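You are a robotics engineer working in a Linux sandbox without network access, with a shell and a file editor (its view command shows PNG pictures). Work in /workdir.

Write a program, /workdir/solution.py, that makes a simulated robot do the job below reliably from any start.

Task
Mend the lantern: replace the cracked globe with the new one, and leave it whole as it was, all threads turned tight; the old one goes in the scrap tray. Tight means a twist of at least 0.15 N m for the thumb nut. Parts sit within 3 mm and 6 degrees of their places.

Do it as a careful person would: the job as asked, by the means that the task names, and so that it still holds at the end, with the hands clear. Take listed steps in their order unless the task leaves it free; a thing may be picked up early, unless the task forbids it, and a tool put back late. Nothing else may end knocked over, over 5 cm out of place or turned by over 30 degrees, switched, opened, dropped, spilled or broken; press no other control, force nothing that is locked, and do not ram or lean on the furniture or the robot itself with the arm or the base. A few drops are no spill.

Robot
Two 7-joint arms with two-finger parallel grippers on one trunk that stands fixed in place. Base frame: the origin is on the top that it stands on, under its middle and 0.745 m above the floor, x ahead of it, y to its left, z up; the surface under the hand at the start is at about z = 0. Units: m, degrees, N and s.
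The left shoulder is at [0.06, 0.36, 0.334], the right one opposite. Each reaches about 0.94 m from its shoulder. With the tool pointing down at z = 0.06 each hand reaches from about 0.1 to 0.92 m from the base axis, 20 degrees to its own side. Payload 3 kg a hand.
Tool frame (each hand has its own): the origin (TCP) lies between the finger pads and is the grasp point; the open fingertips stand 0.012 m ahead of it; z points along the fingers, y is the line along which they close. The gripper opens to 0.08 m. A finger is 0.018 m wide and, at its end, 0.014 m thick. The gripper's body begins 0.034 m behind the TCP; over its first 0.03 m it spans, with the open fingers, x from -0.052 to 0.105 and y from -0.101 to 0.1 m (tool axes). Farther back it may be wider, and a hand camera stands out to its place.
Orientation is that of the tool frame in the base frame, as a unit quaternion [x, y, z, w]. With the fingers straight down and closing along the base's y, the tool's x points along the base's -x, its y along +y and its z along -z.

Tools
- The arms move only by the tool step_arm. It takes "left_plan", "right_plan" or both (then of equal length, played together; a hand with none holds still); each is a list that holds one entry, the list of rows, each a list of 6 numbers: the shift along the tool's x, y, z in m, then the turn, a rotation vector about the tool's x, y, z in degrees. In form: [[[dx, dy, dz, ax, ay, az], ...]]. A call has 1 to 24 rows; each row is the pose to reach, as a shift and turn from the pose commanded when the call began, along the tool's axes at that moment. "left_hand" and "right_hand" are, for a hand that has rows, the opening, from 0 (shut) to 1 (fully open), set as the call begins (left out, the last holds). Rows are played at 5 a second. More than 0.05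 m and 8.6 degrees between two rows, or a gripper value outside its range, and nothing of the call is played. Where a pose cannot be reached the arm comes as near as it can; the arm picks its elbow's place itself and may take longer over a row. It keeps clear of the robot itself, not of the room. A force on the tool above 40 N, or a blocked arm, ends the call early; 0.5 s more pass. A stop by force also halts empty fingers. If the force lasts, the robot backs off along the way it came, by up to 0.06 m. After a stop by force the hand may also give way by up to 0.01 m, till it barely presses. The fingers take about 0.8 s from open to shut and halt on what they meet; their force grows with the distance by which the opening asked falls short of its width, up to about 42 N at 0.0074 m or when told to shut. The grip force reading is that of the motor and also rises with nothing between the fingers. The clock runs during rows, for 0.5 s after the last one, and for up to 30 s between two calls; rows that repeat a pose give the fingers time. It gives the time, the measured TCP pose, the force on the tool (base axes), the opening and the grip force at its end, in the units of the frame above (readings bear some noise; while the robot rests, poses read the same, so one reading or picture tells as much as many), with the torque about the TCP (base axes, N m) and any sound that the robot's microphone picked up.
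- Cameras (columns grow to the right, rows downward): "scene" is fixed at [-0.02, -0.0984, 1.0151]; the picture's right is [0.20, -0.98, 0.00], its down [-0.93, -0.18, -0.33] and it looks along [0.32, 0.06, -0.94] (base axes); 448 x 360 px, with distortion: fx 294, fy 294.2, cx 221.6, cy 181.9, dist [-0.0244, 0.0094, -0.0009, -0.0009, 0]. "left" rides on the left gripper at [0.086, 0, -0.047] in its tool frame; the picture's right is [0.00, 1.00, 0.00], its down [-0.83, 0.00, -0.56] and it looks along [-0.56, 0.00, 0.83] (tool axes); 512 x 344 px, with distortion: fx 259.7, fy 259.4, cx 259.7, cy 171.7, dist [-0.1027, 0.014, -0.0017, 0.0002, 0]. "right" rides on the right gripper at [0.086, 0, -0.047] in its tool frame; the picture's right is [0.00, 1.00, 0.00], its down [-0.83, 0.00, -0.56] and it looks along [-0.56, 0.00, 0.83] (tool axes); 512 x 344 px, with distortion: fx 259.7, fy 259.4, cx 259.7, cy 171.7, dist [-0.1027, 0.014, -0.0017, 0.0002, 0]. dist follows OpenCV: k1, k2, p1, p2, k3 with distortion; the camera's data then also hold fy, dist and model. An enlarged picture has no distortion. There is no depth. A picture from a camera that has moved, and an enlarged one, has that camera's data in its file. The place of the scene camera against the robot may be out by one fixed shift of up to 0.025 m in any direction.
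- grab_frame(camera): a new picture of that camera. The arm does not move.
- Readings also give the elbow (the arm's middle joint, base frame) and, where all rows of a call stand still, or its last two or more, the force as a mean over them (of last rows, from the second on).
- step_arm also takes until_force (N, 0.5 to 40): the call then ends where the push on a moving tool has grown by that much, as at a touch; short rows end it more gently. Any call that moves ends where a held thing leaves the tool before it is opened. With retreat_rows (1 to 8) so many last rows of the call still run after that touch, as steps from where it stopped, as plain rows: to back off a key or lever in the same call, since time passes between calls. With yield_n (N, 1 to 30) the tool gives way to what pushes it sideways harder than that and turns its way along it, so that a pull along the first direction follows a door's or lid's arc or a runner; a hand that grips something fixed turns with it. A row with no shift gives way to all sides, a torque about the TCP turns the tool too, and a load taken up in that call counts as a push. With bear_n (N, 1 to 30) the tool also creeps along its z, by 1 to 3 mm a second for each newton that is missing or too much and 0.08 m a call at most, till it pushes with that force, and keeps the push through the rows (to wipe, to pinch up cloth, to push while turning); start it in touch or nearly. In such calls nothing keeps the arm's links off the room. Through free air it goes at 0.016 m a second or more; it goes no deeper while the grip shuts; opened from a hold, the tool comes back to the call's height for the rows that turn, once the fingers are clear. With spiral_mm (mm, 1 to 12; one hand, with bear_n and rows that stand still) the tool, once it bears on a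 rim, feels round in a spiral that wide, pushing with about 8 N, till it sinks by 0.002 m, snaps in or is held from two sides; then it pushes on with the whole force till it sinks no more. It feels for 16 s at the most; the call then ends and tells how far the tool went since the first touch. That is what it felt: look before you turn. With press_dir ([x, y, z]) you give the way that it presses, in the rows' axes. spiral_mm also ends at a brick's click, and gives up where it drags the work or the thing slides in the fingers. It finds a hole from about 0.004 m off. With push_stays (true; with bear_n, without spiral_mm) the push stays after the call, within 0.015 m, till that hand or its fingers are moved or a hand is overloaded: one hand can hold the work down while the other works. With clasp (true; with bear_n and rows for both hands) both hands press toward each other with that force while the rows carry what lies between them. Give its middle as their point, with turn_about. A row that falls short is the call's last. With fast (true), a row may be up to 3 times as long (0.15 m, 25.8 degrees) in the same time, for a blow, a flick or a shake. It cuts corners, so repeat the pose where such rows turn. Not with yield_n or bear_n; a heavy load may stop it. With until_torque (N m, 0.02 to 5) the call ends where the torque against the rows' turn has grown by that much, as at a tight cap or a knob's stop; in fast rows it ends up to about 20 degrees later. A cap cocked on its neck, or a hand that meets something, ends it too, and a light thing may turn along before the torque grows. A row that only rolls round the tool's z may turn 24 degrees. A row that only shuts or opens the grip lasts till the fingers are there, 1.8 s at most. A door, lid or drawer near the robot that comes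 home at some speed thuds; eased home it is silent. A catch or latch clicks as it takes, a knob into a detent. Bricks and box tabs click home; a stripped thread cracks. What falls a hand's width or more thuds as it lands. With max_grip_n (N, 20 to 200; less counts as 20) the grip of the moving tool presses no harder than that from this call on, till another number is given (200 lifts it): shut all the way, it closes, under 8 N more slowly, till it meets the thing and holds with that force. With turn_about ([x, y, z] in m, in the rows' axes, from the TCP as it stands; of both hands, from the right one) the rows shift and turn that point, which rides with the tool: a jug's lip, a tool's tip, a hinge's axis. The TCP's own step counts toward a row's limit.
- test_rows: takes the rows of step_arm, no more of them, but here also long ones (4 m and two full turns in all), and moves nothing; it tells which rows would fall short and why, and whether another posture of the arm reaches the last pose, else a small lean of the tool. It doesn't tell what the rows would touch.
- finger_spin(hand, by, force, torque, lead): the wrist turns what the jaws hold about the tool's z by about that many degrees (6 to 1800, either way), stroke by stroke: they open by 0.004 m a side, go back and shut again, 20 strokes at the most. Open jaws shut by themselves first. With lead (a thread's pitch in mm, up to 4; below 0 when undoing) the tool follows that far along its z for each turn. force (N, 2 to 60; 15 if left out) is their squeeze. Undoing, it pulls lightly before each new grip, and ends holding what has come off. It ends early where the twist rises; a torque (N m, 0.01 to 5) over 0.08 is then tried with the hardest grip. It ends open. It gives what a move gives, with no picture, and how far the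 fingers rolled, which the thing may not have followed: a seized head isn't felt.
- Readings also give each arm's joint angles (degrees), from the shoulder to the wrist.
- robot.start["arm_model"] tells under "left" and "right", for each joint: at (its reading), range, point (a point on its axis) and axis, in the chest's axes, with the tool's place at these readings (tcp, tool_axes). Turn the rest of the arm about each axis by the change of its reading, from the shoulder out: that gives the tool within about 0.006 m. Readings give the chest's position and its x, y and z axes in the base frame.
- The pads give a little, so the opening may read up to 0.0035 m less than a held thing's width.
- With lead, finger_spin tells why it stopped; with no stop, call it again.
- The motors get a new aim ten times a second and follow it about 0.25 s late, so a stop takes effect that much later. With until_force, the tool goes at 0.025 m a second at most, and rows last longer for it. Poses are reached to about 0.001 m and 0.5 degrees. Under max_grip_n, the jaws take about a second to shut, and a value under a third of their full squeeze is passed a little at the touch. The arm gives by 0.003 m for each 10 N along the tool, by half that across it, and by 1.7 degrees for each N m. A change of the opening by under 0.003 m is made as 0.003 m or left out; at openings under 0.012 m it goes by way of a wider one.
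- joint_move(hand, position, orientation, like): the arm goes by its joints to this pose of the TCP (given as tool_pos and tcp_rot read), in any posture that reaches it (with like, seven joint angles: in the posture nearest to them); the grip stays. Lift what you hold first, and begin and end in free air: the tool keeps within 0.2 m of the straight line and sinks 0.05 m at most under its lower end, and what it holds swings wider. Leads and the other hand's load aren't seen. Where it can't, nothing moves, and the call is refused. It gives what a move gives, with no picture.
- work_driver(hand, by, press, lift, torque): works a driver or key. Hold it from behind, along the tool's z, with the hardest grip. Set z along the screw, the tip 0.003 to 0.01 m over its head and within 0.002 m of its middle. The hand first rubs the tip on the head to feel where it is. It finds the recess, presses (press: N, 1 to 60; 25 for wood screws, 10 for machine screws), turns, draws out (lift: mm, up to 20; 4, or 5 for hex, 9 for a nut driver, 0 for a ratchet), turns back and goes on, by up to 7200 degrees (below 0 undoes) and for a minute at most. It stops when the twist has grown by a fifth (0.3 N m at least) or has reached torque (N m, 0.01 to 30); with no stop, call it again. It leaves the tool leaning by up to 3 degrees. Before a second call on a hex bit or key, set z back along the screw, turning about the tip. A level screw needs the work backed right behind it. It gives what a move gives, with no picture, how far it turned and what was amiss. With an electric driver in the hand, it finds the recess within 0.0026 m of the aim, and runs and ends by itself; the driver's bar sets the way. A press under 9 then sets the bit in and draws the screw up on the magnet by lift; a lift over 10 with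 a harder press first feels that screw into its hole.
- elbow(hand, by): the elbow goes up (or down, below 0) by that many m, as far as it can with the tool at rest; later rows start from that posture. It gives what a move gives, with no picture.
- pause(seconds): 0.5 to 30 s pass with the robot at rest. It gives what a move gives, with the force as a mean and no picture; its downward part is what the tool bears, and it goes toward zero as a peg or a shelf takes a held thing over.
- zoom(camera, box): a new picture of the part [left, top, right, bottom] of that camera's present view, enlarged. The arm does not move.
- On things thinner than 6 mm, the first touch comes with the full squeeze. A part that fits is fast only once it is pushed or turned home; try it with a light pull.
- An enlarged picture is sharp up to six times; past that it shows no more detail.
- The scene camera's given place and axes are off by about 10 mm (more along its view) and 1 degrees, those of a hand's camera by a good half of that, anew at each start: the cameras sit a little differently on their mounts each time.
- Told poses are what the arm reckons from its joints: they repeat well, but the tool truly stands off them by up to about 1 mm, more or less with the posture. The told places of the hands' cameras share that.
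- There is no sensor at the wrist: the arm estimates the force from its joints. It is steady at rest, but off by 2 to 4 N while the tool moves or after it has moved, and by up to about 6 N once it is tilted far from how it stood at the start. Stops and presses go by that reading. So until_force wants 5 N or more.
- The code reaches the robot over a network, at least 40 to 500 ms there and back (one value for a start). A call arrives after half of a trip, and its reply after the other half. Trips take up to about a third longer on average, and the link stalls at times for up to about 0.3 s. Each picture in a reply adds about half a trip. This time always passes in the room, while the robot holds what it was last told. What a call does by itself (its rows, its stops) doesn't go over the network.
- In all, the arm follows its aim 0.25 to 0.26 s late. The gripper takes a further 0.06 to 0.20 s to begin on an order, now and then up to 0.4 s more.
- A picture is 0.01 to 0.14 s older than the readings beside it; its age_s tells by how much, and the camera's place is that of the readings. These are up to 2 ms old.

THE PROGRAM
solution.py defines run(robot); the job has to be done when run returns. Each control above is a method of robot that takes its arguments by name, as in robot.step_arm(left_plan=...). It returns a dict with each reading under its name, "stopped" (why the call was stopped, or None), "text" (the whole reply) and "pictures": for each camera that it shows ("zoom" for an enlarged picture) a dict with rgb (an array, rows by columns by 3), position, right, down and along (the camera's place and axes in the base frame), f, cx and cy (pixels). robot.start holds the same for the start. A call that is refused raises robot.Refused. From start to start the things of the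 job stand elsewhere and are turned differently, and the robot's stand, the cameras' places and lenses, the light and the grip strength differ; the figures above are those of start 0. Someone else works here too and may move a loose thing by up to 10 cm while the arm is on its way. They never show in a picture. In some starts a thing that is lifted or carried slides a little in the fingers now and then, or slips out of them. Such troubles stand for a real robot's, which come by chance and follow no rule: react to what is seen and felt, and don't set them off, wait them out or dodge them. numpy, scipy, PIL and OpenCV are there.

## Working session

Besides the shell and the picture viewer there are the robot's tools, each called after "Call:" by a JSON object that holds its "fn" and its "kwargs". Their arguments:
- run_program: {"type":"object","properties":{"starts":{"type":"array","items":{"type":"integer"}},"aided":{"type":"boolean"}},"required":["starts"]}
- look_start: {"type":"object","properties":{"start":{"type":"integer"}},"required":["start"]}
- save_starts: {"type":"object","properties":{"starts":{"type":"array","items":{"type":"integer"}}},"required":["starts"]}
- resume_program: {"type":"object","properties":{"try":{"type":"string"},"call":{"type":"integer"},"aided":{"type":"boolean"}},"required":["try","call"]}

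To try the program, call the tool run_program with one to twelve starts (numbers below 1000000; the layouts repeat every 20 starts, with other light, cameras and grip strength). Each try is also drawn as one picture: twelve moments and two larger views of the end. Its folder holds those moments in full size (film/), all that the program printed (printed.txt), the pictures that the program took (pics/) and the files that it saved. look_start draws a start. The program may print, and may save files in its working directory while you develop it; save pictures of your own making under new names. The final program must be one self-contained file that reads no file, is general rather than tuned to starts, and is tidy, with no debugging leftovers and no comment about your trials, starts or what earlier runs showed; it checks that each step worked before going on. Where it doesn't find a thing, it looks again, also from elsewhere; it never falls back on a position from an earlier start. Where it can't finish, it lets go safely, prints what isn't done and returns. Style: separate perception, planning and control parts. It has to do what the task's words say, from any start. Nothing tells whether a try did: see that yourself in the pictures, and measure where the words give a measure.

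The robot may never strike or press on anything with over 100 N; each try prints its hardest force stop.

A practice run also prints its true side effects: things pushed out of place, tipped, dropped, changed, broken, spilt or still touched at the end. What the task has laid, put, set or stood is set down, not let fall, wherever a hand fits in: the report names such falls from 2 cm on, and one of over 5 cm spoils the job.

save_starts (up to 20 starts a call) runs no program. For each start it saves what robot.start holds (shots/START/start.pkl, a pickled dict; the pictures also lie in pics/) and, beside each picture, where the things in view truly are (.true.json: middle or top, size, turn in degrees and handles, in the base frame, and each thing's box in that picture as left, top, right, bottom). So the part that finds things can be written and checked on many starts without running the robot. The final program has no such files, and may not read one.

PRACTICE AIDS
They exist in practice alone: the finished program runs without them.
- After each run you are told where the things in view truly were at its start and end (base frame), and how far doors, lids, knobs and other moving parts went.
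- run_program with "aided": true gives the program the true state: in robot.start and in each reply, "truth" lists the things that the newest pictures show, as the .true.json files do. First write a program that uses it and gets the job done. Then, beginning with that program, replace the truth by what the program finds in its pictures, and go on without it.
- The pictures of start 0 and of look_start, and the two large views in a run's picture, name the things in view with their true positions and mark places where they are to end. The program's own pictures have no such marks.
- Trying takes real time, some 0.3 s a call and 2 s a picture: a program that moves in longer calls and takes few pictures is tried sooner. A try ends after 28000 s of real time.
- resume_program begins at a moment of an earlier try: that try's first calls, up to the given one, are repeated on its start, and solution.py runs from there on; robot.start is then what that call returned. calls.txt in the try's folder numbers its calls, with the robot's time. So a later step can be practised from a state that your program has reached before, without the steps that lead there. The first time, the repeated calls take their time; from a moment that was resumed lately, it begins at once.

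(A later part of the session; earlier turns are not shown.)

```bash
cd /workdir && cat src/20_plan.py src/30_arm.py
```

```text
# ======================================================================================
# Planning
# ======================================================================================

NEAR_REACH, FAR_REACH = 0.29, 0.83      # from an arm's shoulder, with the fingers down
WRIST_RANGE = (-205.0, 115.0)
TRUNK_FRONT = 0.12                      # nothing is set down nearer to the robot than this x
HAND_OUTLINE = np.array([[x, y] for x in (-0.045, 0, 0.04) for y in np.linspace(-0.1, 0.1, 9)]
                        + [[x, y] for x in (0.065, 0.09, 0.115) for y in (-0.04, 0, 0.04)])
FINGER_OUTLINE = np.array([[x, y] for x in (-0.01, 0.01) for y in (-0.017, 0, 0.017)])


class Obstacle(NamedTuple):
    xy: np.ndarray
    radius: float
    top: float


def reach_margin(arm, places):
    """How far inside the arm's reach the worst of the places lies."""
    distances = [length(np.asarray(xy)[:2] - arm.shoulder) for xy in places]
    return min(min(distances) - NEAR_REACH, FAR_REACH - max(distances))


def within_reach(arm, position):
    """The nearest position that the arm reaches."""
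    far = FAR_REACH - 0.3 * max(position[2] - 0.2, 0)
    distance = np.clip(length(position[:2] - arm.shoulder), NEAR_REACH + 0.01, far)
    return at(arm.shoulder + distance * heading(arm.azimuth(position)), position[2])


def wrist_angle(arm, xy, yaw):
    return arm.side * (yaw - arm.azimuth(xy))


def usable_yaws(arm, xy, yaw=0.0, period=30.0, swing=10.0):
    """The yaws, a period apart, that the wrist can take at xy with swing to spare, the easiest first."""
    low, high = WRIST_RANGE
    yaws = yaw + period * np.arange(-round(720 / period), round(720 / period) + 1)
    yaws = [one for one in yaws if low + swing < wrist_angle(arm, xy, one) < high - swing]
    return sorted(yaws, key=lambda one: abs(wrist_angle(arm, xy, one) - (low + high) / 2))


def viewpoint(arm, point, yaw, above, back=0.02):
    """A TCP position above a point, set back so that the fingers do not hide it."""
    return within_reach(arm, point + UP * above - back * tool_axes(yaw)[:, 0])


def half_stroke(rise):
    """How far to either side fingers on a nut can swing before they meet the hood's dome."""
    return float(np.clip(33 + 3500 * rise, 33, 48))


def carrying_pose(part, position, yaw):
    """The tool's (position, yaw, pitch) that holds a part upright with its top at a position."""
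    axis = part.in_hand.axes[:, 2]
    pitch = math.degrees(math.atan2(axis[0], -axis[2]))
    return position - tool_axes(yaw, pitch) @ part.in_hand.position, yaw, pitch


def yaw_in_hand(part):
    """The yaw of a held part, less that of the tool."""
    return bearing(tool_axes(0) @ part.in_hand.axes[:, 0])


class Table:
    """Room on the table, as a survey shows it."""

    def __init__(self, survey):
        self.survey, self.even, self.stand = survey, survey.even_room(), survey.stand_room()

    def clearance(self, position, yaw, opening, obstacles):
        """How far the hand stays from the obstacles and from the leaflet's stand, which leans back."""
        axes = tool_axes(yaw)[:2, :2].T
        hand = position[:2] + HAND_OUTLINE @ axes
        fingers = position[:2] + np.concatenate([FINGER_OUTLINE + [0, side * opening / 2] for side in (-1, 1)]) @ axes
        gaps = [self.survey.read(self.stand, hand).min() + 0.3 * (position[2] + PALM) - 0.01]
        for obstacle in obstacles:
            for outline, bottom in ((hand, position[2] + PALM), (fingers, position[2] - FINGERTIP)):
                if obstacle.top > bottom - 0.005:
                    gaps.append(np.linalg.norm(outline - obstacle.xy, axis=1).min() - obstacle.radius)
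        return min(gaps)

    def grip_yaws(self, arm, position, yaws, opening, obstacles):
        """Those of the yaws that leave the hand room, as (cost, yaw), the best first."""
        found = [(self.clearance(position, yaw, opening, obstacles), yaw) for yaw in yaws]
        return sorted((5 * max(0.04 - room, 0) + abs(wrist_angle(arm, position, yaw) + 45) / 1500, yaw)
                      for room, yaw in found if room > 0.004)

    def resting_spots(self, arms, kind, near, obstacles):
        """Bare places in reach of the arms where the first can set a part down, as (xy, yaw), the best first."""
        spots = []
        for xy in self.survey.grid[::4, ::4].reshape(-1, 2):
            margin = min(reach_margin(arm, [xy]) for arm in arms)
            room = min([self.survey.read(self.even, xy)] + [length(xy - one.xy) - one.radius for one in obstacles])
            room -= max(kind.radius, kind.opening / 2)
            if xy[0] > TRUNK_FRONT and length(xy - near) < 0.5 and min(margin - 0.02, room - 0.005, self.survey.read(self.stand, xy) - 0.06) > 0:
                position = at(xy, kind.height + kind.grip)
                for cost, yaw in self.grip_yaws(arms[0], position, usable_yaws(arms[0], xy, swing=30), kind.opening, obstacles)[:1]:
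                    spots.append((cost + length(xy - near) + 2 * max(0.06 - margin, 0) + 4 * max(0.03 - room, 0), xy, yaw))
        return [spot[1:] for spot in sorted(spots, key=lambda spot: spot[0])]

# ======================================================================================
# Control
# ======================================================================================

class Arm:
    """One arm with its gripper and camera. A pose is a TCP position with a yaw and a pitch (see tool_axes)."""

    def __init__(self, robot, name):
        self.robot, self.name, self.reply = robot, name, robot.start
        self.side = 1 if name == "left" else -1
        self.model, self.chest = robot.start["arm_model"][name], np.array(robot.start["chest position"])
        self.shoulder = (self.chest + self.model["point"][0])[:2]
        self.lens = robot.start["pictures"][name]
        camera_axes = Rotation.from_matrix(np.c_[self.lens["right"], self.lens["down"], self.lens["along"]]).as_matrix()
        self.mount = Mount(self.pose.inverse() @ Pose(np.array(self.lens["position"]), camera_axes))
        self.wood = None        # the table's colour in this camera
        self.held = None
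        self.take_over()

    def reading(self, key):
        return self.reply[f"{self.name}_{key}"]

    @property
    def pose(self):
        return Pose(np.array(self.reading("tool_pos")), Rotation.from_quat(self.reading("tcp_rot")).as_matrix())

    @property
    def gap(self):
        return self.reading("finger_gap")

    @property
    def force(self):
        return np.array(self.reading("ft_force"))

    def azimuth(self, position):
        return bearing(position[:2] - self.shoulder)

    def take_over(self):
        """Takes the measured pose for the commanded one, after a call that ended elsewhere than asked."""
        self.aim, self.aim_axes = self.pose
        rough = self.azimuth(self.aim) + self.side * self.reading("joint angles")[6]
        self.yaw = rough + wrap(bearing(self.aim_axes[:, 1]) - 90 - rough)
        self.pitch = math.degrees(math.asin(np.clip(self.aim_axes[2, 0], -1, 1)))

    def path(self, goals, step, turn, ease):
        """Poses, one for each row, along straight lines through the goals."""
        poses, last = [], np.r_[self.aim, self.yaw, self.pitch]
        for goal in goals:
            change = goal - last
            rows = max(length(change[:3]) / step, length(change[3:]) / turn)
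            count = max(1, math.ceil(rows * (1.5 if ease else 1) - 1e-6))
            for part in np.arange(1, count + 1) / count:
                poses.append(last + change * (part * part * (3 - 2 * part) if ease else part))
            last = goal
        return poses

    def rows(self, poses):
        shifts = [self.aim_axes.T @ (pose[:3] - self.aim) for pose in poses]
        turns = [Rotation.from_matrix(self.aim_axes.T @ tool_axes(*pose[3:])).as_rotvec(degrees=True) for pose in poses]
        turns = [turn * (1 - 360 / length(turn)) if abs(pose[3] - self.yaw) > 180 else turn for pose, turn in zip(poses, turns)]
        return [[float(value) for value in np.r_[shift, turn]] for shift, turn in zip(shifts, turns)]

    def goal(self, position=None, yaw=None, pitch=None):
        return np.r_[self.aim if position is None else position,
                     self.yaw if yaw is None else yaw, self.pitch if pitch is None else pitch]

    def play(self, poses, opening=None, **options):
        """Plays poses as rows. Returns why it stopped early, or None."""
        if opening is not None:
            options[f"{self.name}_hand"] = float(np.clip(opening / 0.08, 0, 1))
        while poses:
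            count = next((i for i, pose in enumerate(poses[:24]) if abs(pose[3] - self.yaw) > 150), 24)
            part, poses = poses[:count], poses[count:]
            self.reply = self.robot.step_arm(**{f"{self.name}_plan": [self.rows(part)]}, **options)
            options.pop(f"{self.name}_hand", None)
            self.aim, (self.yaw, self.pitch) = part[-1][:3].copy(), part[-1][3:]
            self.aim_axes = tool_axes(self.yaw, self.pitch)
            stop = self.reply["stopped"] or next((key for key in self.reply if "out of reach" in key), None)
            debug_move(self, stop)  # DEBUG
            if stop:
                self.take_over()
                return stop
        return None

    def move(self, *goals, step=0.045, turn=8.0, ease=False, wait=0, settle=0, **options):
        poses = self.path(goals, step, turn, ease)
        return self.play([self.goal()] * wait + poses + poses[-1:] * settle, **options)

    def trim(self):
        """In free air: learns from the measured pose where the commanded one truly is."""
        position, axes = self.pose
        self.aim = self.aim + 0.7 * (position - self.aim)
        slant = Rotation.from_matrix(self.aim_axes.T @ axes).as_rotvec(degrees=True)
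        self.aim_axes = self.aim_axes @ rotation(0.5 * slant)

    def grip(self, opening, **options):
        return self.play([self.goal()], opening=opening, **options)

    def look(self, points=None):
        """A picture from the hand camera; enlarged round the given points."""
        if points is None:
            picture = self.robot.grab_frame(camera=self.name)["pictures"][self.name]
        else:
            whole = View(self.lens, self.pose, self.mount.pose(), self.gap)
            pixels, size = whole.project(points), np.array([whole.width, whole.height])
            low, high = np.clip(pixels.min(0), 0, size), np.clip(pixels.max(0), 0, size)
            half = size * np.clip(np.max((high - low) / size), 0.2, 1.0) / 2
            middle = np.clip((low + high) / 2, half, size - half)
            box = [int(round(value)) for value in np.r_[middle - half, middle + half]]
            picture = self.robot.zoom(camera=self.name, box=box)["pictures"]["zoom"]
        debug_view(self, picture)  # DEBUG
        return View(picture, self.pose, self.mount.pose(), self.gap)

    def posture(self, angles):
        """Goes by the joints to a posture."""
        position, axes = np.array(self.model["tcp"]), np.array(self.model["tool_axes"])
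        for joint in reversed(range(7)):
            turn = rotation(np.array(self.model["axis"][joint]) * (angles[joint] - self.model["at"][joint]))
            position, axes = self.model["point"][joint] + turn @ (position - self.model["point"][joint]), turn @ axes
        self.reply = self.robot.joint_move(hand=self.name, position=(self.chest + position).tolist(),
                                           orientation=Rotation.from_matrix(axes).as_quat().tolist(),
                                           like=[float(angle) for angle in angles])
        debug_move(self, self.reply["stopped"])  # DEBUG
        self.take_over()

    def reaches(self, goals):
        reply = self.robot.test_rows(**{f"{self.name}_plan": [self.rows(goals)]})
        log("   test", goals[-1], reply["text"][:150])  # DEBUG
        return not any("fall short" in key for key in reply)

    def go(self, *goals, **options):
        """A move that has to arrive."""
        stop = self.move(*goals, **options)
        if self.held and not self.holds(self.held):
            raise Trouble(f"the {self.held.name} slipped out of the fingers")
        if stop:
            raise Trouble(f"the {self.name} arm was stopped: {stop}")

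    def holds(self, part):
        return self.gap > 0.5 * part.kind.width

    def route(self, position, yaw, pitch=0.0, height=0.0):
        """Goals that lead to a pose: up to the height, across with room for the shoulder, and down."""
        height = max(height, min(self.aim[2], position[2]))
        first, last = self.goal(at(self.aim, max(height, self.aim[2]))), self.goal(at(position, max(height, position[2])), yaw, pitch)
        middle = (first + last) / 2
        middle[:2] = self.shoulder + heading(self.azimuth(middle)) * max(length(middle[:2] - self.shoulder), NEAR_REACH)
        goals = [first] * bool(first[2] > self.aim[2] + 0.002) + [middle, last]
        return goals + [self.goal(position, yaw, pitch)] * bool(last[2] > position[2] + 0.002)

    def travel(self, position, yaw, pitch=0.0, height=0.0, **options):
        self.go(*self.route(position, yaw, pitch, height), settle=1, **options)
        self.trim()

    def centre_on(self, position, yaw=None, pitch=None, tolerance=0.0005):
        """Small corrections in free air, till the tool stands at the pose."""
        for _ in range(3):
            if length(self.pose.position - position) < tolerance and yaw is None:
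                return
            self.go(self.goal(position, yaw, pitch), step=0.01, settle=1)
            self.aim, yaw = self.pose.position, None

    def lower(self, position):
        """Goes down with care where the way should be free."""
        for _ in range(2):
            before = self.aim[2]
            if not self.move(self.goal(position), step=0.012, settle=1, until_force=10):
                return self.trim()
            if before - self.aim[2] < 0.002:
                break
        raise Trouble(f"something is in the way of the {self.name} hand")

    def touch_down(self, z):
        """Goes slowly down till the tool bears, to a little below z at most. Returns whether it bears."""
        return bool(self.move(self.goal(at(self.aim, z - 0.005)), step=0.0007, until_force=5))

    def rise(self, z):
        if self.aim[2] < z - 0.002:
            self.go(self.goal(at(self.aim, z)), step=0.03)

    def rest(self, seconds):
        self.reply = self.robot.pause(seconds=seconds)
```

```bash
cd /workdir && cat src/40_job.py
```

```text
# ======================================================================================
# The job
# ======================================================================================

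CLEAR = 0.2                 # TCP height at which empty fingers pass over the lantern
SPIN_GRIP = 0.0055          # TCP over a nut's top while it is turned
SPIN_OPENING = 0.032


class Bench:
    """Looking at, fetching and setting down the things on the table."""

    def __init__(self, robot):
        self.arms = [Arm(robot, name) for name in ("left", "right")]
        self.nuts = [Part("thumb nut", NUT, "brass", x, NUT_TOP) for x in POSTS]
        self.hood = Part("hood", HOOD, "paint", 0, HOOD_TOP)
        self.old = Part("cracked globe", GLOBE, "brass", 0, GLOBE_TOP)
        self.new = Part("new globe", GLOBE, "white", 0, GLOBE_TOP)
        self.parts = self.nuts + [self.hood, self.old, self.new]
        self.lantern = Lantern(self.nuts + [self.hood, self.old])
        self.arm = self.table = self.scrap = None

    # ---- arms ----

    def use(self, arm, work):
        """Makes an arm the working one, and turns the other's shoulder narrow side on to the work."""
        if arm is self.arm:
            return
        other = next(one for one in self.arms if one is not arm)
        for one in self.arms:
            one.rise(0.4)
        turn = float(np.clip(-other.side * other.azimuth(np.asarray(work)), 10, 70))
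        other.posture([turn, 0, -turn - 55, 105, 0, 75, -45])
        arm.posture([5, -30, 0, 125, 0, 115, 0])
        self.arm = arm
        if arm.wood is None:
            arm.wood = table_colour([arm.look()])

    def arm_for(self, places):
        """The arm that suits some places best; the working one unless it is cramped."""
        return max(self.arms, key=lambda arm: min(reach_margin(arm, places), 0.025) + 0.005 * (arm is self.arm))

    def clear_height(self):
        """The TCP height at which the hand, with what it holds, passes over everything."""
        part = self.arm.held
        top = HOOD_TOP if self.hood in self.lantern.parts else STUD_TOP
        return max(CLEAR, top + 0.022 + part.in_hand.position[2] + part.kind.height) if part else CLEAR

    def obstacles(self, but):
        loose = [part for part in self.parts if part.pose is not None and part is not but]
        found = [Obstacle(part.pose.position[:2], part.kind.radius, part.pose.position[2]) for part in loose]
        found.append(Obstacle(self.lantern.pose.position[:2], TANK_RADIUS, HOOD_TOP))
        if self.old.pose is None and but is not self.old and self.scrap is not None:
            found.append(Obstacle(self.scrap[0], 0.04, GLOBE_HEIGHT + TRAY_FLOOR))
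        return found

    # ---- looking ----

    def table_view(self):
        view, part = self.arm.look(), self.arm.held
        if part:
            view.block(part.hull(view.carrier @ part.in_hand))
        return view

    def look_round(self):
        """Surveys the whole table."""
        arm, views = self.arm, []
        across = sorted((0.33, 0.06, -0.2), key=lambda y: abs(arm.side * y - arm.aim[1]))
        for y in sorted(across, reverse=across[0] > 0):
            arm.travel(np.array([0.35, arm.side * y, 0.45]), 0, 30, height=0.35)
            DBG["tag"] = "survey"  # DEBUG
            views.append(self.table_view())
        arm.wood = table_colour(views)
        survey = Survey(views, arm.wood)
        self.table, self.scrap = Table(survey), survey.scrap_tray() or self.scrap
        return survey

    def calibrate(self, sighting, guess, doubt, yaw):
        """Learns how the camera sits on the hand from more views of a thing. Returns the thing's pose, or None."""
        arm, sightings = self.arm, [sighting]
        guess, _ = arm.mount.learn(sightings, guess, doubt)
        top = at(guess.position, max(guess.position[2], NUT_TOP))
        for turned, pitch in sorted([(yaw - 50, 0), (yaw, 15), (yaw + 50, 0)], key=lambda view: view[0] * np.sign(yaw - arm.yaw or 1)):
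            arm.travel(viewpoint(arm, top, turned, 0.056, 0.01 + 0.003 * pitch), turned, pitch, height=CLEAR)
            DBG["tag"] = "calibrate"  # DEBUG
            view = arm.look(guess.carry(np.concatenate([circle(point, 0.015) for point in sighting.points[::10]])))
            found = sight(view, sighting.shape, guess, 0.015, 0.005, 3, 1.0, sighting.covers)
            if found.good:
                sightings.append(found)
                guess, misfit = arm.mount.learn(sightings, guess, doubt)
                log("calibrate", round(found.support, 2), arm.mount.error, guess.position, guess.yaw, misfit)  # DEBUG
        arm.mount.proven = len(sightings) > 2 and misfit < 0.0007
        return guess if arm.mount.proven else None

    def see_lantern(self, view, reach=0.008, turn=6.0):
        """Updates the lantern's pose from a view. Returns whether it was found."""
        lantern, covers, part = self.lantern, self.lantern.covers, self.arm.held
        if part:
            covers.append((part.shape, lantern.pose.inverse() @ view.carrier @ part.in_hand))
        found = sight(view, lantern.shape, lantern.pose, reach, 0.001, turn, covers=covers)
        debug_sight("lantern", found, self.arm)  # DEBUG
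        if found.good:
            lantern.pose = upright(found.position, found.pose.yaw)
        return found.good

    def inspect_lantern(self, xy):
        """Looks for the lantern near xy, whichever way it is turned."""
        if not self.arm.held:
            self.use(self.arm_for([xy]), xy)
        arm, lantern = self.arm, self.lantern
        yaw = usable_yaws(arm, xy)[0]
        arm.travel(viewpoint(arm, at(xy, NUT_TOP), yaw, 0.14), yaw, height=self.clear_height())
        DBG["tag"] = "find"  # DEBUG
        guess = upright(at(xy, 0), lantern.pose.yaw if lantern.pose else 0.0)
        rise, lean = (0.0, 0.15) if arm.mount.proven else (0.015, 1.5)
        found = sight(arm.look(), lantern.shape, guess, 0.03, rise, 90, lean, lantern.covers)
        debug_sight("lantern?", found, arm)  # DEBUG
        pose = upright(at(found.position, 0), found.pose.yaw) if found.good else None
        if pose and not arm.mount.proven:
            pose = self.calibrate(found, pose, 0.0001, usable_yaws(arm, xy, pose.yaw + 90, 180, 55)[0])
        lantern.pose = pose or lantern.pose
        return pose is not None

    def overlook_lantern(self, yaw, turn):
        arm, lantern = self.arm, self.lantern
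        above = self.clear_height() + 0.006 - NUT_TOP
        arm.travel(viewpoint(arm, at(lantern.pose.position, NUT_TOP), yaw, above), yaw, height=self.clear_height() - 0.015)
        DBG["tag"] = "overview"  # DEBUG
        return self.see_lantern(arm.look(), 0.008 + turn / 1200, turn)

    def find_lantern(self, yaw=None, turn=9.0):
        """Looks at the lantern from above; where it is not in its place, all over the table."""
        lantern = self.lantern
        if lantern.pose is not None:
            xy = lantern.pose.position[:2]
            if self.arm.mount.proven:
                yaws = usable_yaws(self.arm, xy, lantern.pose.yaw + 90, 180)
                if self.overlook_lantern(min(yaws, key=lambda one: abs(one - self.arm.yaw)) if yaw is None else yaw, turn):
                    return
            if self.inspect_lantern(xy):
                return self.settle_lantern()
        for xy in (self.look_round() if lantern.pose is not None or not self.table else self.table.survey).lanterns():
            if self.inspect_lantern(xy):
                return self.settle_lantern()
        self.table = self.table if lantern.pose is not None else None
        raise Trouble("the lantern was not found")

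    def settle_lantern(self):
        yaws = usable_yaws(self.arm, self.lantern.pose.position, self.lantern.pose.yaw + 90, 180)
        if not self.overlook_lantern(min(yaws, key=lambda one: abs(one - self.arm.yaw)), 4.0):
            raise Trouble("the lantern is not where it just was")

    def see_part(self, part, guess, reach, turn=4.0):
        """A close look at an upright part. Returns its pose, or None."""
        covers = []
        if part in self.lantern.parts:
            covers = [(BASE_SHAPE, guess.inverse() @ self.lantern.pose)]
        DBG["tag"] = "part"  # DEBUG
        view = self.arm.look(part.hull(guess, reach + 0.003))
        found = sight(view, part.shape, guess, reach, 0.004, 0 if part.kind.round else turn, covers=covers)
        debug_sight(part.name, found, self.arm)  # DEBUG
        return upright(found.position, found.pose.yaw) if found.good else None

    def inspect_part(self, part, guess):
        """Looks for a loose part near a guess."""
        xy = guess.position[:2]
        self.use(self.arm_for([xy]), xy)
        arm = self.arm
        yaws = usable_yaws(arm, xy)
        yaw = yaws[0] if part.yaw is None else min(yaws, key=lambda one: abs(one - part.yaw))
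        arm.travel(viewpoint(arm, at(xy, CLEAR), yaw, 0, 0.01), yaw, height=CLEAR)
        if arm.mount.proven:
            pose = self.see_part(part, guess, 0.02, 90)
        else:
            DBG["tag"] = "find"  # DEBUG
            found = sight(arm.look(), part.shape, guess, 0.03, 0.015, 0 if part.kind.round else 90, 1.5)
            debug_sight(part.name + "?", found, arm)  # DEBUG
            resting = upright(at(found.position, part.kind.height + TRAY_FLOOR / 2), found.pose.yaw)
            pose = self.calibrate(found, resting, TRAY_FLOOR / 2, yaws[0]) if found.good else None
        if pose is None or abs(pose.position[2] - part.kind.height - TRAY_FLOOR / 2) > 0.006:
            return False
        part.pose = pose
        return True

    def likely_places(self, part, survey):
        if part is self.new:
            return survey.white_globes()
        radius = min(part.kind.radius, DOME_RADIUS)
        others = self.obstacles(part)
        places = [xy for xy in survey.blobs(part.material, 0.6 * part.kind.height, radius)
                  if all(length(xy - other.xy) > 0.8 * other.radius for other in others)]
        return sorted(places, key=lambda xy: length(xy - part.pose.position[:2]))

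    def find_part(self, part):
        """Looks at a loose part from above; where it is not in its place, all over the table."""
        if part.pose is not None and self.inspect_part(part, part.pose):
            return
        for xy in self.likely_places(part, self.look_round()):
            if self.inspect_part(part, upright(at(xy, part.kind.height), part.pose.yaw if part.pose else 0.0)):
                return
        raise Trouble(f"the {part.name} was not found")

    def see_held(self, view):
        """Updates how the held part sits in the fingers."""
        part = self.arm.held
        found = sight_held(view, part)
        debug_sight("held " + part.name, found, self.arm, view.carrier.inverse() @ found.pose)  # DEBUG
        if not found.good:
            raise Trouble(f"the {part.name} is not as it was in the fingers")
        part.in_hand = view.carrier.inverse() @ found.pose
        return found.pose

    # ---- picking up and setting down ----

    def first_reached(self, position, yaws, swing=0.0):
        arm = self.arm
        for yaw in yaws:
            goals = arm.route(position, yaw, height=self.clear_height())
            if arm.reaches(goals + [arm.goal(position, yaw + turn, 0) for turn in {-swing, swing}]):
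                return yaw
        return None

    def work_yaw(self, part, swing=0.0):
        """The yaw for a part's place on the lantern: the fingers close along the posts' line on the hood, else across it."""
        position = self.lantern.place(part).position
        yaws = usable_yaws(self.arm, position, self.lantern.pose.yaw + 90 * (part is self.hood), 180, swing + 10)
        yaw = self.first_reached(position + UP * part.kind.grip, yaws, swing)
        if yaw is None:
            raise Trouble(f"the place of the {part.name} is out of reach")
        return yaw

    def loose_yaw(self, part):
        """The yaw at which to take a loose part."""
        arm, kind = self.arm, part.kind
        position = part.pose.position + UP * kind.grip
        yaws = usable_yaws(arm, position) if kind.round else usable_yaws(arm, position, part.pose.yaw + 90, 180)
        ranked = self.table.grip_yaws(arm, position, yaws, kind.opening, self.obstacles(part))
        ranked.sort(key=lambda item: item[0] + abs(item[1] - (arm.yaw if part.yaw is None else part.yaw)) / 1000)
        yaw = self.first_reached(position, [yaw for _, yaw in ranked])
        if yaw is None:
            raise Trouble(f"there is no room to take the {part.name}")
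        return yaw

    def pick_up(self, part, pose, yaw):
        arm, kind = self.arm, part.kind
        arm.travel(at(pose.position, CLEAR), yaw, height=CLEAR, opening=kind.opening)
        arm.lower(pose.position + UP * 0.035)
        pose = self.see_part(part, pose, 0.005)
        if pose is None:
            raise Trouble(f"the {part.name} is not where it just was")
        yaw = yaw if kind.round else yaw + wrap(pose.yaw + 90 - yaw, 180)
        arm.centre_on(pose.position + UP * 0.03, yaw)
        arm.lower(pose.position + UP * kind.grip)
        arm.centre_on(pose.position + UP * kind.grip)
        part.in_hand = arm.pose.inverse() @ pose
        arm.grip(0.0, max_grip_n=kind.squeeze)
        if abs(arm.gap - kind.width) > 0.004:
            raise Trouble(f"the fingers missed the {part.name}")
        before, start = arm.force, arm.aim
        for height in (0.003, 0.009):
            arm.go(arm.goal(start + UP * height), step=0.003, settle=1)
            log("pull", part.name, arm.force - before, arm.gap)  # DEBUG
            if part in self.lantern.parts and (before - arm.force)[2] > (4.5 if kind is NUT else 6.0):
                arm.go(arm.goal(start), step=0.003, settle=1)
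                part.rise = min(part.rise, THREAD_LENGTH - THREAD_PITCH / 2)
                raise Trouble(f"the {part.name} does not come off")
        arm.held, part.pose = part, None
        if part in self.lantern.parts:
            self.lantern.parts.remove(part)
        arm.go(arm.goal(start + UP * 0.025), step=0.008)
        arm.rise(self.clear_height())

    def bring_down(self, top, yaw, tolerance):
        """Lowers the held part, which hangs just above its place, till it rests with its top at a position."""
        arm, part = self.arm, self.arm.held
        for _ in range(4):
            before = arm.pose.position[2]
            bears = arm.touch_down(carrying_pose(part, top, yaw)[0][2])
            if not arm.holds(part):
                raise Trouble(f"the {part.name} slipped out of the fingers")
            DBG["tag"] = "down"  # DEBUG
            over = self.see_held(arm.look()).position[2] - top[2]
            log("down", part.name, bears, round(over * 1000, 1), arm.force)  # DEBUG
            if bears and tolerance[0] < over < tolerance[1]:
                return
            if over < tolerance[0] or before - arm.pose.position[2] < 0.0003:
                break
        raise Trouble(f"the {part.name} does not rest in its place")
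< truncated lines 291-316 >
..., yaw)[0])
            self.bring_down(top, yaw, (-0.003, TRAY_FLOOR + 0.002))
            part.pose, part.yaw = self.let_go(), yaw
            arm.rise(top[2] + 0.05)
            pose = self.see_part(part, part.pose, 0.005)
            arm.rise(CLEAR)
            if pose is None:
                raise Trouble(f"the {part.name} does not stand where it was set down")
            part.pose = pose
            return True
        return False

    def park(self, arms=()):
        """Sets the held part down on the table, in reach of the working arm and of the given ones."""
        part = self.arm.held
        for _ in range(3):
            near, obstacles = self.lantern.pose.position[:2], self.obstacles(part)
            if self.hood in self.lantern.parts:
                reserved = self.table.resting_spots([self.arm], HOOD, near, obstacles)[:1]
                obstacles += [Obstacle(xy, HOOD.radius + 0.01, HOOD_HEIGHT) for xy, _ in reserved]
            spots = self.table.resting_spots([self.arm, *arms], part.kind, near, obstacles)
            if self.set_down(spots[:30], 0.0, "floor"):
                return
            self.look_round()
        raise Trouble(f"there is no room for the {part.name}")

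    def fetch(self, part, goal):
        """Takes a part in the hand of an arm that reaches the goal; where need be, the other arm brings it nearer."""
        while self.arm.held is not part:
            if self.arm.held:
                self.park()
            if part in self.lantern.parts:
                place = self.lantern.place(part).position
                self.use(self.arm_for([place, goal]), place)
                self.find_lantern()
                self.pick_up(part, self.lantern.place(part), self.work_yaw(part))
            else:
                self.take_loose(part, goal)
            if reach_margin(self.arm, [goal]) < 0:
                self.park([arm for arm in self.arms if arm is not self.arm])

    def take_loose(self, part, goal):
        if part.pose is None:
            self.find_part(part)
        for _ in range(2):
            xy = part.pose.position[:2]
            arm = self.arm_for([xy, goal])
            self.use(arm if reach_margin(arm, [xy, goal]) > 0 else self.arm_for([xy]), xy)
            self.find_part(part)
            if length(part.pose.position[:2] - xy) < 0.02:
                break
        self.pick_up(part, part.pose, self.loose_yaw(part))

    def recover(self):
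        """After a trouble: gets the hand back into free air, and notes what it has lost."""
        arm, part = self.arm, self.arm.held
        if part and not arm.holds(part):
            arm.held, part.pose, part.yaw = None, upright(at(arm.pose.position, part.kind.height)), None
        if not arm.held:
            arm.grip(max(arm.gap + 0.008, SPIN_OPENING))
        arm.move(arm.goal(at(arm.aim, max(arm.aim[2], self.clear_height()))), step=0.015, settle=1)


class Job(Bench):
    """The steps of the repair. Each can be called again after a trouble, and goes on from where things stand."""

    def __init__(self, robot):
        super().__init__(robot)
        self.seated = {}        # for each nut, the height at which the camera saw its top while it was tight

    def begin(self):
        self.use(self.arms[0], [0.3, 0.0])
        survey = self.look_round()
        for xy in survey.white_globes()[:1]:
            self.new.pose = upright(at(xy, GLOBE_HEIGHT + TRAY_FLOOR))
        self.find_lantern()

    # ---- nuts on their posts ----

    def see_nut(self, nut, reach):
        """Looks at a nut between the fingers. Updates its height and the lantern's place, and returns its top."""
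        guess = self.lantern.place(nut)
        DBG["tag"] = "nut"  # DEBUG
        view = self.arm.look(circle(guess.position, NUT_RADIUS + reach + 0.002))
        found = sight(view, NUT_FACE, guess, reach, 0.002)
        if not found.good:
            raise Trouble("a nut is not where it just was")
        self.lantern.pose = upright(self.lantern.pose.position + at(found.position - guess.position, 0), self.lantern.pose.yaw)
        rise = found.position[2] - self.seated.setdefault(nut, found.position[2])
        nut.rise += (rise - nut.rise) * (0.35 if abs(rise - nut.rise) < 0.0006 else 1)
        log("nut", self.nuts.index(nut), round(found.support, 2), found.position, "rise", round(rise * 1000, 2), round(nut.rise * 1000, 2), "tool", np.round(self.arm.pose.inverse().carry(found.position) * 1000, 1), "yaw", round(self.arm.yaw), self.arm.force, self.arm.reply["clock"])  # DEBUG
        return found.position

    def face_nut(self, nut):
        """Readies an arm for work on a nut, and returns the yaw in the middle of its strokes."""
        if self.arm.held:
            self.park()
        for _ in range(2):
            place = self.lantern.place(nut).position
            self.use(self.arm_for([place]), place)
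            self.find_lantern()
            if self.arm is self.arm_for([self.lantern.place(nut).position]):
                break
        return self.work_yaw(nut, 48)

    def square(self, yaw):
        return yaw + wrap(self.lantern.pose.yaw - yaw, 180)

    def straddle(self, nut, yaw):
        """From above: brings the open fingers down on either side of a nut."""
        arm = self.arm
        top = self.lantern.place(nut).position
        arm.travel(top + UP * 0.035, yaw, height=top[2] + 0.035, opening=SPIN_OPENING, max_grip_n=NUT.squeeze)
        arm.lower(top + UP * SPIN_GRIP)

    def stroke(self, nut, top, end, press=0.0, **options):
        """Grips a nut and turns it till the tool has the yaw end."""
        arm = self.arm
        arm.centre_on(top + UP * SPIN_GRIP, tolerance=0.0008)
        start = arm.yaw
        stop = arm.move(arm.goal(arm.aim + UP * (THREAD_PITCH * (end - start) / 360 - press), end), wait=3, opening=0.0, **options)
        if abs(arm.gap - NUT.width) > 0.004 or (stop and "until_torque" not in options):
            raise Trouble("the fingers do not turn the nut")
        nut.rise += THREAD_PITCH * (arm.yaw - start) / 360

    def spin(self, nut, middle, sense, goal, extra=0):
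        """Turns a nut up (sense 1) or down (-1) till its rise has passed the goal, and then by some extra strokes."""
        arm, stalled = self.arm, 0
        while stalled < 2:
            first, middle = nut.rise, self.square(middle)
            self.straddle(nut, middle - sense * half_stroke(nut.rise))
            for count in range(9):
                top, left = self.see_nut(nut, 0.004), 360 * sense * (goal - nut.rise) / THREAD_PITCH
                if left < 15:
                    extra -= 1
                    if extra < 0:
                        return
                turn = sense * min(sense * (middle - arm.yaw) + half_stroke(nut.rise), left if sense < 0 else 180)
                starting = sense < 0 and nut.rise > THREAD_LENGTH - THREAD_PITCH / 2
                self.stroke(nut, top, arm.yaw + turn, 0.0007 * starting, turn=23)
                nut.rise = min(nut.rise, THREAD_LENGTH)
                back = middle - sense * half_stroke(nut.rise) if count < 8 else arm.yaw
                arm.go(arm.goal(top + UP * (SPIN_GRIP + THREAD_PITCH * turn / 360), back), turn=23, wait=2, settle=1, opening=SPIN_OPENING)
                arm.trim()
            if not self.overlook_lantern(arm.yaw, 15):
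                raise Trouble("the lantern is not where it just was")
            stalled += sense * (nut.rise - first) < 0.0008
        raise Trouble("a nut does not follow its thread")

    def take_off_nut(self, nut):
        if nut in self.lantern.parts:
            self.spin(nut, self.face_nut(nut), 1, THREAD_LENGTH - 0.0003, extra=3)
        self.put_aside(nut)

    def tighten(self, nut):
        """Short, slow strokes, till the lantern turns along and the twist that this takes is enough."""
        middle = self.face_nut(nut)
        arm, lantern = self.arm, self.lantern
        for _ in range(14):
            middle, before = self.square(middle), lantern.pose.yaw
            self.straddle(nut, middle + 15)
            self.stroke(nut, self.see_nut(nut, 0.004), middle - 15, turn=4, until_torque=0.2)
            nut.rise = max(nut.rise, 0.0)
            arm.rest(0.5)
            torque, yaw = arm.reading("ft_torque")[2], arm.pose.yaw
            arm.grip(SPIN_OPENING)
            twist, spring = torque - arm.reading("ft_torque")[2], wrap(yaw - arm.pose.yaw) / 1.7
            if not self.overlook_lantern(arm.yaw, 30):
                raise Trouble("the lantern is not where it just was")
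            turned = wrap(before - lantern.pose.yaw)
            log("tighten", "turned", round(turned, 1), "twist", round(twist, 2), "spring", round(spring, 2), "rise", nut.rise); show(arm, "thumb nut", "lantern base")  # DEBUG
            if turned > 3 and (twist + spring) / 2 > TIGHT and nut.rise < 0.0006:
                return
        raise Trouble("a nut does not get tight")

    # ---- parts off and on ----

    def put_aside(self, part):
        if part in self.lantern.parts or self.arm.held is part:
            self.fetch(part, self.lantern.place(part).position)
            self.park()

    def scrap_spots(self):
        """Places in the scrap tray, as (xy, yaw), the best first."""
        arm, (middle, side) = self.arm, self.scrap
        spots = []
        for along, across in itertools.product((0, -0.03, 0.03), (0, -0.02, 0.02)):
            xy = middle + along * heading(side) + across * heading(side + 90)
            position = at(xy, TRAY_FLOOR + GLOBE_HEIGHT + GLOBE.grip)
            ranked = self.table.grip_yaws(arm, position, usable_yaws(arm, xy), GLOBE.opening, self.obstacles(self.old))
            spots += [(cost + 2 * length(xy - middle) + 3 * max(0.04 - reach_margin(arm, [xy]), 0), xy, yaw) for cost, yaw in ranked[:4]]
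        return [spot[1:] for spot in sorted(spots, key=lambda spot: spot[0])]

    def scrap_old_globe(self):
        for _ in range(3):
            if self.scrap is not None:
                self.fetch(self.old, self.scrap[0])
                if self.set_down(self.scrap_spots(), TRAY_FLOOR, "black"):
                    return
            self.look_round()
        raise Trouble("the scrap tray was not found")

    def line_up(self, part, yaw, above):
        """Brings the held part straight above its place on the lantern, with both in view. Returns the yaw."""
        arm = self.arm
        for count in range(4):
            if not part.kind.round:
                yaw += wrap(self.lantern.pose.yaw - yaw_in_hand(part) - yaw, 180)
            position, yaw, pitch = carrying_pose(part, self.lantern.place(part).position + UP * above, yaw)
            if count and length(position - arm.pose.position) < 0.0008 and abs(pitch - arm.pitch) < 0.8 and abs(yaw - arm.yaw) < 0.6:
                arm.centre_on(position, yaw, pitch, 0.0003)
                return yaw
            if abs(pitch) > 10:
                break
            if arm.aim[2] > position[2] + 0.02:
                arm.travel(at(position, arm.aim[2]), yaw, pitch, step=0.03)
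                arm.lower(position)
            arm.centre_on(position, yaw, pitch)
            DBG["tag"] = "lineup"  # DEBUG
            view = arm.look()
            self.see_held(view)
            if not self.see_lantern(view, 0.003, 2.0):
                raise Trouble("the lantern is not where it just was")
        arm.rise(self.clear_height())
        self.park()
        raise Trouble(f"the {part.name} could not be lined up")

    def fit(self, part):
        """Sets a part in its place on the lantern."""
        if part not in self.lantern.parts:
            part.rise = THREAD_LENGTH if part.kind is NUT else 0.0
            self.fetch(part, self.lantern.place(part).position)
            self.find_lantern()
            arm, yaw = self.arm, self.work_yaw(part)
            if part is self.hood:
                yaws = usable_yaws(arm, self.lantern.pose.position, self.lantern.pose.yaw - yaw_in_hand(part), 360)
                yaw = self.first_reached(self.lantern.place(part).position, yaws) or yaw
            if part.kind is GLOBE:
                yaw = self.line_up(part, yaw, STUD_TOP + 0.015 + GLOBE_HEIGHT - GLOBE_TOP)
            yaw = self.line_up(part, yaw, part.kind.hover)
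            top = self.lantern.place(part).position
            if part is self.hood:
                arm.lower(arm.aim - UP * 0.012)
            self.bring_down(top, yaw, (-0.002, 0.0015))
            self.let_go()
            self.lantern.parts.append(part)
            arm.rise(top[2] + 0.04)
        else:
            self.find_lantern()
            self.arm.travel(self.lantern.place(part).position + UP * 0.04, self.work_yaw(part), height=CLEAR)
        place = self.lantern.place(part)
        pose = self.see_part(part, place, 0.004)
        if pose is None or length(pose.position - place.position) > 0.0025:
            raise Trouble(f"the {part.name} does not sit in its place")

    def put_on_nut(self, nut):
        if nut not in self.lantern.parts:
            self.fit(nut)
        self.spin(nut, self.face_nut(nut), -1, 0.0002)

    def leave(self):
        if self.arm.held:
            self.park()
        self.arm.rise(0.35)

    def steps(self):
        first, second = self.nuts
        return [("find the lantern", self.begin),
                ("take off the first nut", lambda: self.take_off_nut(first)),
                ("take off the second nut", lambda: self.take_off_nut(second)),
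                ("take off the hood", lambda: self.put_aside(self.hood)),
                ("put the cracked globe in the scrap tray", self.scrap_old_globe),
                ("put in the new globe", lambda: self.fit(self.new)),
                ("put on the hood", lambda: self.fit(self.hood)),
                ("screw on the first nut", lambda: self.put_on_nut(first)),
                ("screw on the second nut", lambda: self.put_on_nut(second)),
                ("tighten the second nut", lambda: self.tighten(second)),
                ("tighten the first nut", lambda: self.tighten(first)),
                ("take the hands away", self.leave)]


def attempt(job, robot, step, tries=5):
    """Runs a step till it works. Returns whether it did."""
    for _ in range(tries):
        try:
            step()
            return True
        except (Trouble, robot.Refused) as trouble:
            print(f"Trouble: {trouble}")
            log("TROUBLE", trouble, job.arm.reply["clock"]); show(job.arm)  # DEBUG
            job.recover()
    return False


def run(robot):
    job = Job(robot)
    job = debug_resume(robot) or job  # DEBUG
    steps = job.steps()
    for index, (name, step) in enumerate(steps):
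        if debug_step(job, index, name): continue  # DEBUG
        if not attempt(job, robot, step):
            attempt(job, robot, job.leave, 2)
            print("Not done: " + "; ".join(name for name, _ in steps[index:]))
            return
    print("The lantern is mended.")
```

```bash
cd /workdir && cat dev/debug.py dev/embed.py dev/lib.py; ls runs | tail -5
```

```text
import pickle, time, os, copy
np.set_printoptions(precision=4, suppress=True, linewidth=220)
DBG = dict(views=0, quiet=True, tag='', first=0, t0=time.time())
def log(*a):
    with open('log.txt','a') as f: print(*a,file=f)
def debug_move(arm, stop):
    r = arm.reply
    extra = {k: v for k, v in r.items() if k not in ('text', 'truth', 'pictures', 'clock','stopped') and not k.startswith(('left_', 'right_', 'chest', 'head pan', 'right joints', 'left joints','stopped in')) and v is not None}
    if DBG['quiet'] and not stop and not extra: return
    p, R = arm.pose
    log(f"  ~[{r['clock']:.1f}] {arm.name[0]} {p} yaw {arm.yaw:.0f} err {np.round((p-arm.aim)*1000,1)} F {arm.reading('ft_force')} Tz {arm.reading('ft_torque')[2]} gap {arm.gap} q7 {arm.reading('joint angles')[6]} {str(stop or '')[:110]} {extra or ''}")
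def debug_view(arm, picture):
    DBG['views'] += 1
    pic = dict(picture); pic['rgb'] = cv2.imencode('.png', np.asarray(picture['rgb']))[1]
    with open('views.pkl', 'ab') as f:
        pickle.dump(dict(n=DBG['views'], tag=DBG['tag'], hand=arm.name, pic=pic, pose=tuple(arm.pose), mount=tuple(arm.mount.pose()), gap=arm.gap, clock=arm.reply['clock'], truth=arm.reply.get('truth'), wood=arm.wood), f)
def debug_sight(name,s,arm,held=None):
    log(f"  #{DBG['views']} [{arm.reply['clock']:.0f}] {name} sup {s.support:.2f} {np.round(s.position*1000,1)} yaw {s.pose.yaw:.1f} tilt {s.pose.tilt:.1f}", '' if held is None else f"in hand {np.round(held.position*1000,1)} pitch {math.degrees(math.atan2(held.axes[0,2],-held.axes[2,2])):.1f} gap {arm.gap}")
def truth(arm, *names):
    return [o for o in arm.reply.get('truth', []) if (o['name'] in names or not names) and 'centre' in o]
def show(arm, *names):
    if 'truth' in arm.reply: log('   truth', ' | '.join(f"{o['name'][:3]+o['name'][-5:]} {o.get('centre')} {o.get('yaw')} t{o.get('tilt')}" for o in truth(arm, *(names or ('thumb nut','lantern base','lantern hood','new globe','cracked globe')))))
def debug_scores(x): log('   scores',np.round(x,2))
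def debug_resume(robot):
    return resumed(robot) if 'resumed' in globals() else None
def debug_step(job,index,name):
    if index<DBG['first']: return True
    if index>=DBG.get('last',99): return True
    if job.arm:
        log('STEP',index,name,job.arm.reply['clock'],'real',round(time.time()-DBG['t0'])); show(job.arm)
        pickle.dump(dict(index=index,arm=job.arms.index(job.arm),clock=job.arm.reply['clock'],
            arms=[dict({k:getattr(a,k) for k in('aim','aim_axes','yaw','pitch','wood')},told=tuple(a.mount.told),error=a.mount.error,proven=a.mount.proven,held=job.parts.index(a.held) if a.held else None) for a in job.arms],
            parts=[dict(rise=p.rise,yaw=p.yaw,pose=p.pose and tuple(p.pose),in_hand=p.in_hand and tuple(p.in_hand),on=p in job.lantern.parts,seated=job.seated.get(p)) for p in job.parts],
            lantern=tuple(job.lantern.pose),scrap=job.scrap,even=np.uint8(np.minimum(job.table.even/0.002,255)),stand=np.uint8(np.minimum(job.table.stand/0.002,100))),open(f'cp_{index}.pkl','wb'))
# embed.py RUN STEP -> dev/state.py ; prints the call to resume from
import sys,pickle,base64,zlib
run,name=sys.argv[1:3]
st=pickle.load(open(f'runs/{run}/cp_{name}.pkl','rb'))
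calls=[l.split() for l in open(f'runs/{run}/calls.txt') if l[0].isdigit()]
print('resume',run,[c[0] for c in calls if c[3] in('step_arm','joint_move','pause') and float(c[1])<=st['clock']+0.051][-1])
open('dev/state.py','w').write(f"\nimport base64,zlib\nSTATE=pickle.loads(zlib.decompress(base64.b64decode({base64.b64encode(zlib.compress(pickle.dumps(st)))!r})))\n"+'''
def resumed(robot):
    st=STATE; job=Job(robot); DBG['first']=st['index']
    for a,d in zip(job.arms,st['arms']):
        for k in('aim','aim_axes','yaw','pitch','wood'): setattr(a,k,d[k])
        a.mount=Mount(Pose(*d['told'])); a.mount.error,a.mount.proven=d['error'],d['proven']
        a.held=None if d['held'] is None else job.parts[d['held']]
    job.arm=job.arms[st['arm']]; job.lantern.parts=[]; job.lantern.pose=Pose(*st['lantern']); job.scrap=st['scrap']
    for p,d in zip(job.parts,st['parts']):
        p.rise,p.yaw,p.pose,p.in_hand=d['rise'],d['yaw'],d['pose'] and Pose(*d['pose']),d['in_hand'] and Pose(*d['in_hand'])
        if d['on']: job.lantern.parts.append(p)
        if d['seated']: job.seated[p]=d['seated']
    t=object.__new__(Table); t.survey=Survey([],None); t.even,t.stand=st['even']*0.002,st['stand']*0.002; job.table=t
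    return job
''')
# offline helpers: exec sources, load saved views
import glob,pickle,sys,os
import numpy as np, cv2
exec(''.join(open(f).read() for f in sorted(glob.glob('/workdir/src/*.py'))),globals())
np.set_printoptions(precision=4, suppress=True, linewidth=200)
def log(*a): pass
SC=[]
def debug_scores(x): SC.append(np.round(x,2))
def load(run,tag=None):
    out=[]
    with open(f'/workdir/runs/{run}/views.pkl','rb') as f:
        try:
            while True:
                v=pickle.load(f)
                if tag is None or v['tag'].startswith(tag): out.append(v)
        except EOFError: pass
    return out
def mkview(v,mount=None):
    pic=dict(v['pic']); pic['rgb']=cv2.imdecode(pic['rgb'],1)
    return View(pic,Pose(*v['pose']),Pose(*(mount or v['mount'])),v['gap'])
def save(name,ims,cols=4,labels=None,scale=1):
    ims=[np.clip(i,0,255).astype(np.uint8) for i in ims]; ims=[np.dstack([i]*3) if i.ndim==2 else i for i in ims]
    ims=[cv2.resize(i,None,fx=scale,fy=scale,interpolation=cv2.INTER_AREA) for i in ims]
    h=max(i.shape[0] for i in ims); w=max(i.shape[1] for i in ims); rows=-(-len(ims)//cols)
    out=np.zeros((rows*h,cols*w,3),np.uint8)
    for k,i in enumerate(ims):
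        i=np.ascontiguousarray(i)
        if labels: cv2.putText(i,str(labels[k]),(3,13),0,0.45,(255,255,0),1)
        out[k//cols*h:k//cols*h+i.shape[0],k%cols*w:k%cols*w+i.shape[1]]=i
    cv2.imwrite(name,out[...,::-1])
def things(vs):
    T={}
    for v in vs:
        for o in v['truth'] or []:
            if 'centre' in o: T[o['name']]=o
    return T
def draw(im,view,pts,col=(255,0,255)):
    for p in view.project(np.asarray(pts).reshape(-1,3)):
        if 0<=p[0]<im.shape[1] and 0<=p[1]<im.shape[0]: im[int(p[1]+.5)%im.shape[0],int(p[0]+.5)%im.shape[1]]=col

def overlay(s,k=3,pad=12,size=None):
    w=s.view; pts,_=s.outline(s.pose); px=w.project(s.pose.carry(pts)); px=px[w.holds(px)]
    lo=np.maximum(px.min(0)-pad,0).astype(int); hi=np.minimum(px.max(0)+pad,[w.width,w.height]).astype(int)
    if size: k=min(size[0]/(hi-lo)[0],size[1]/(hi-lo)[1])
    im=np.ascontiguousarray(np.clip(cv2.resize(w.rgb[lo[1]:hi[1],lo[0]:hi[0]],None,fx=k,fy=k,interpolation=cv2.INTER_CUBIC),0,255).astype(np.uint8))
    f=lambda p:tuple(np.round((p-lo+0.5)*k-0.5).astype(int).tolist())
    for p in px: cv2.circle(im,f(p),1,(255,0,0),-1)
    if len(getattr(s,'points',[])):
        q=w.project(s.pose.carry(s.points))
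        for p,e in zip(q,s.errors(s.pose)):
            if abs(e)<0.7: cv2.circle(im,f(p),1,(0,255,255),-1)
    return im
014_start109
015_start109
016_start107
016_start109
016_start110
```

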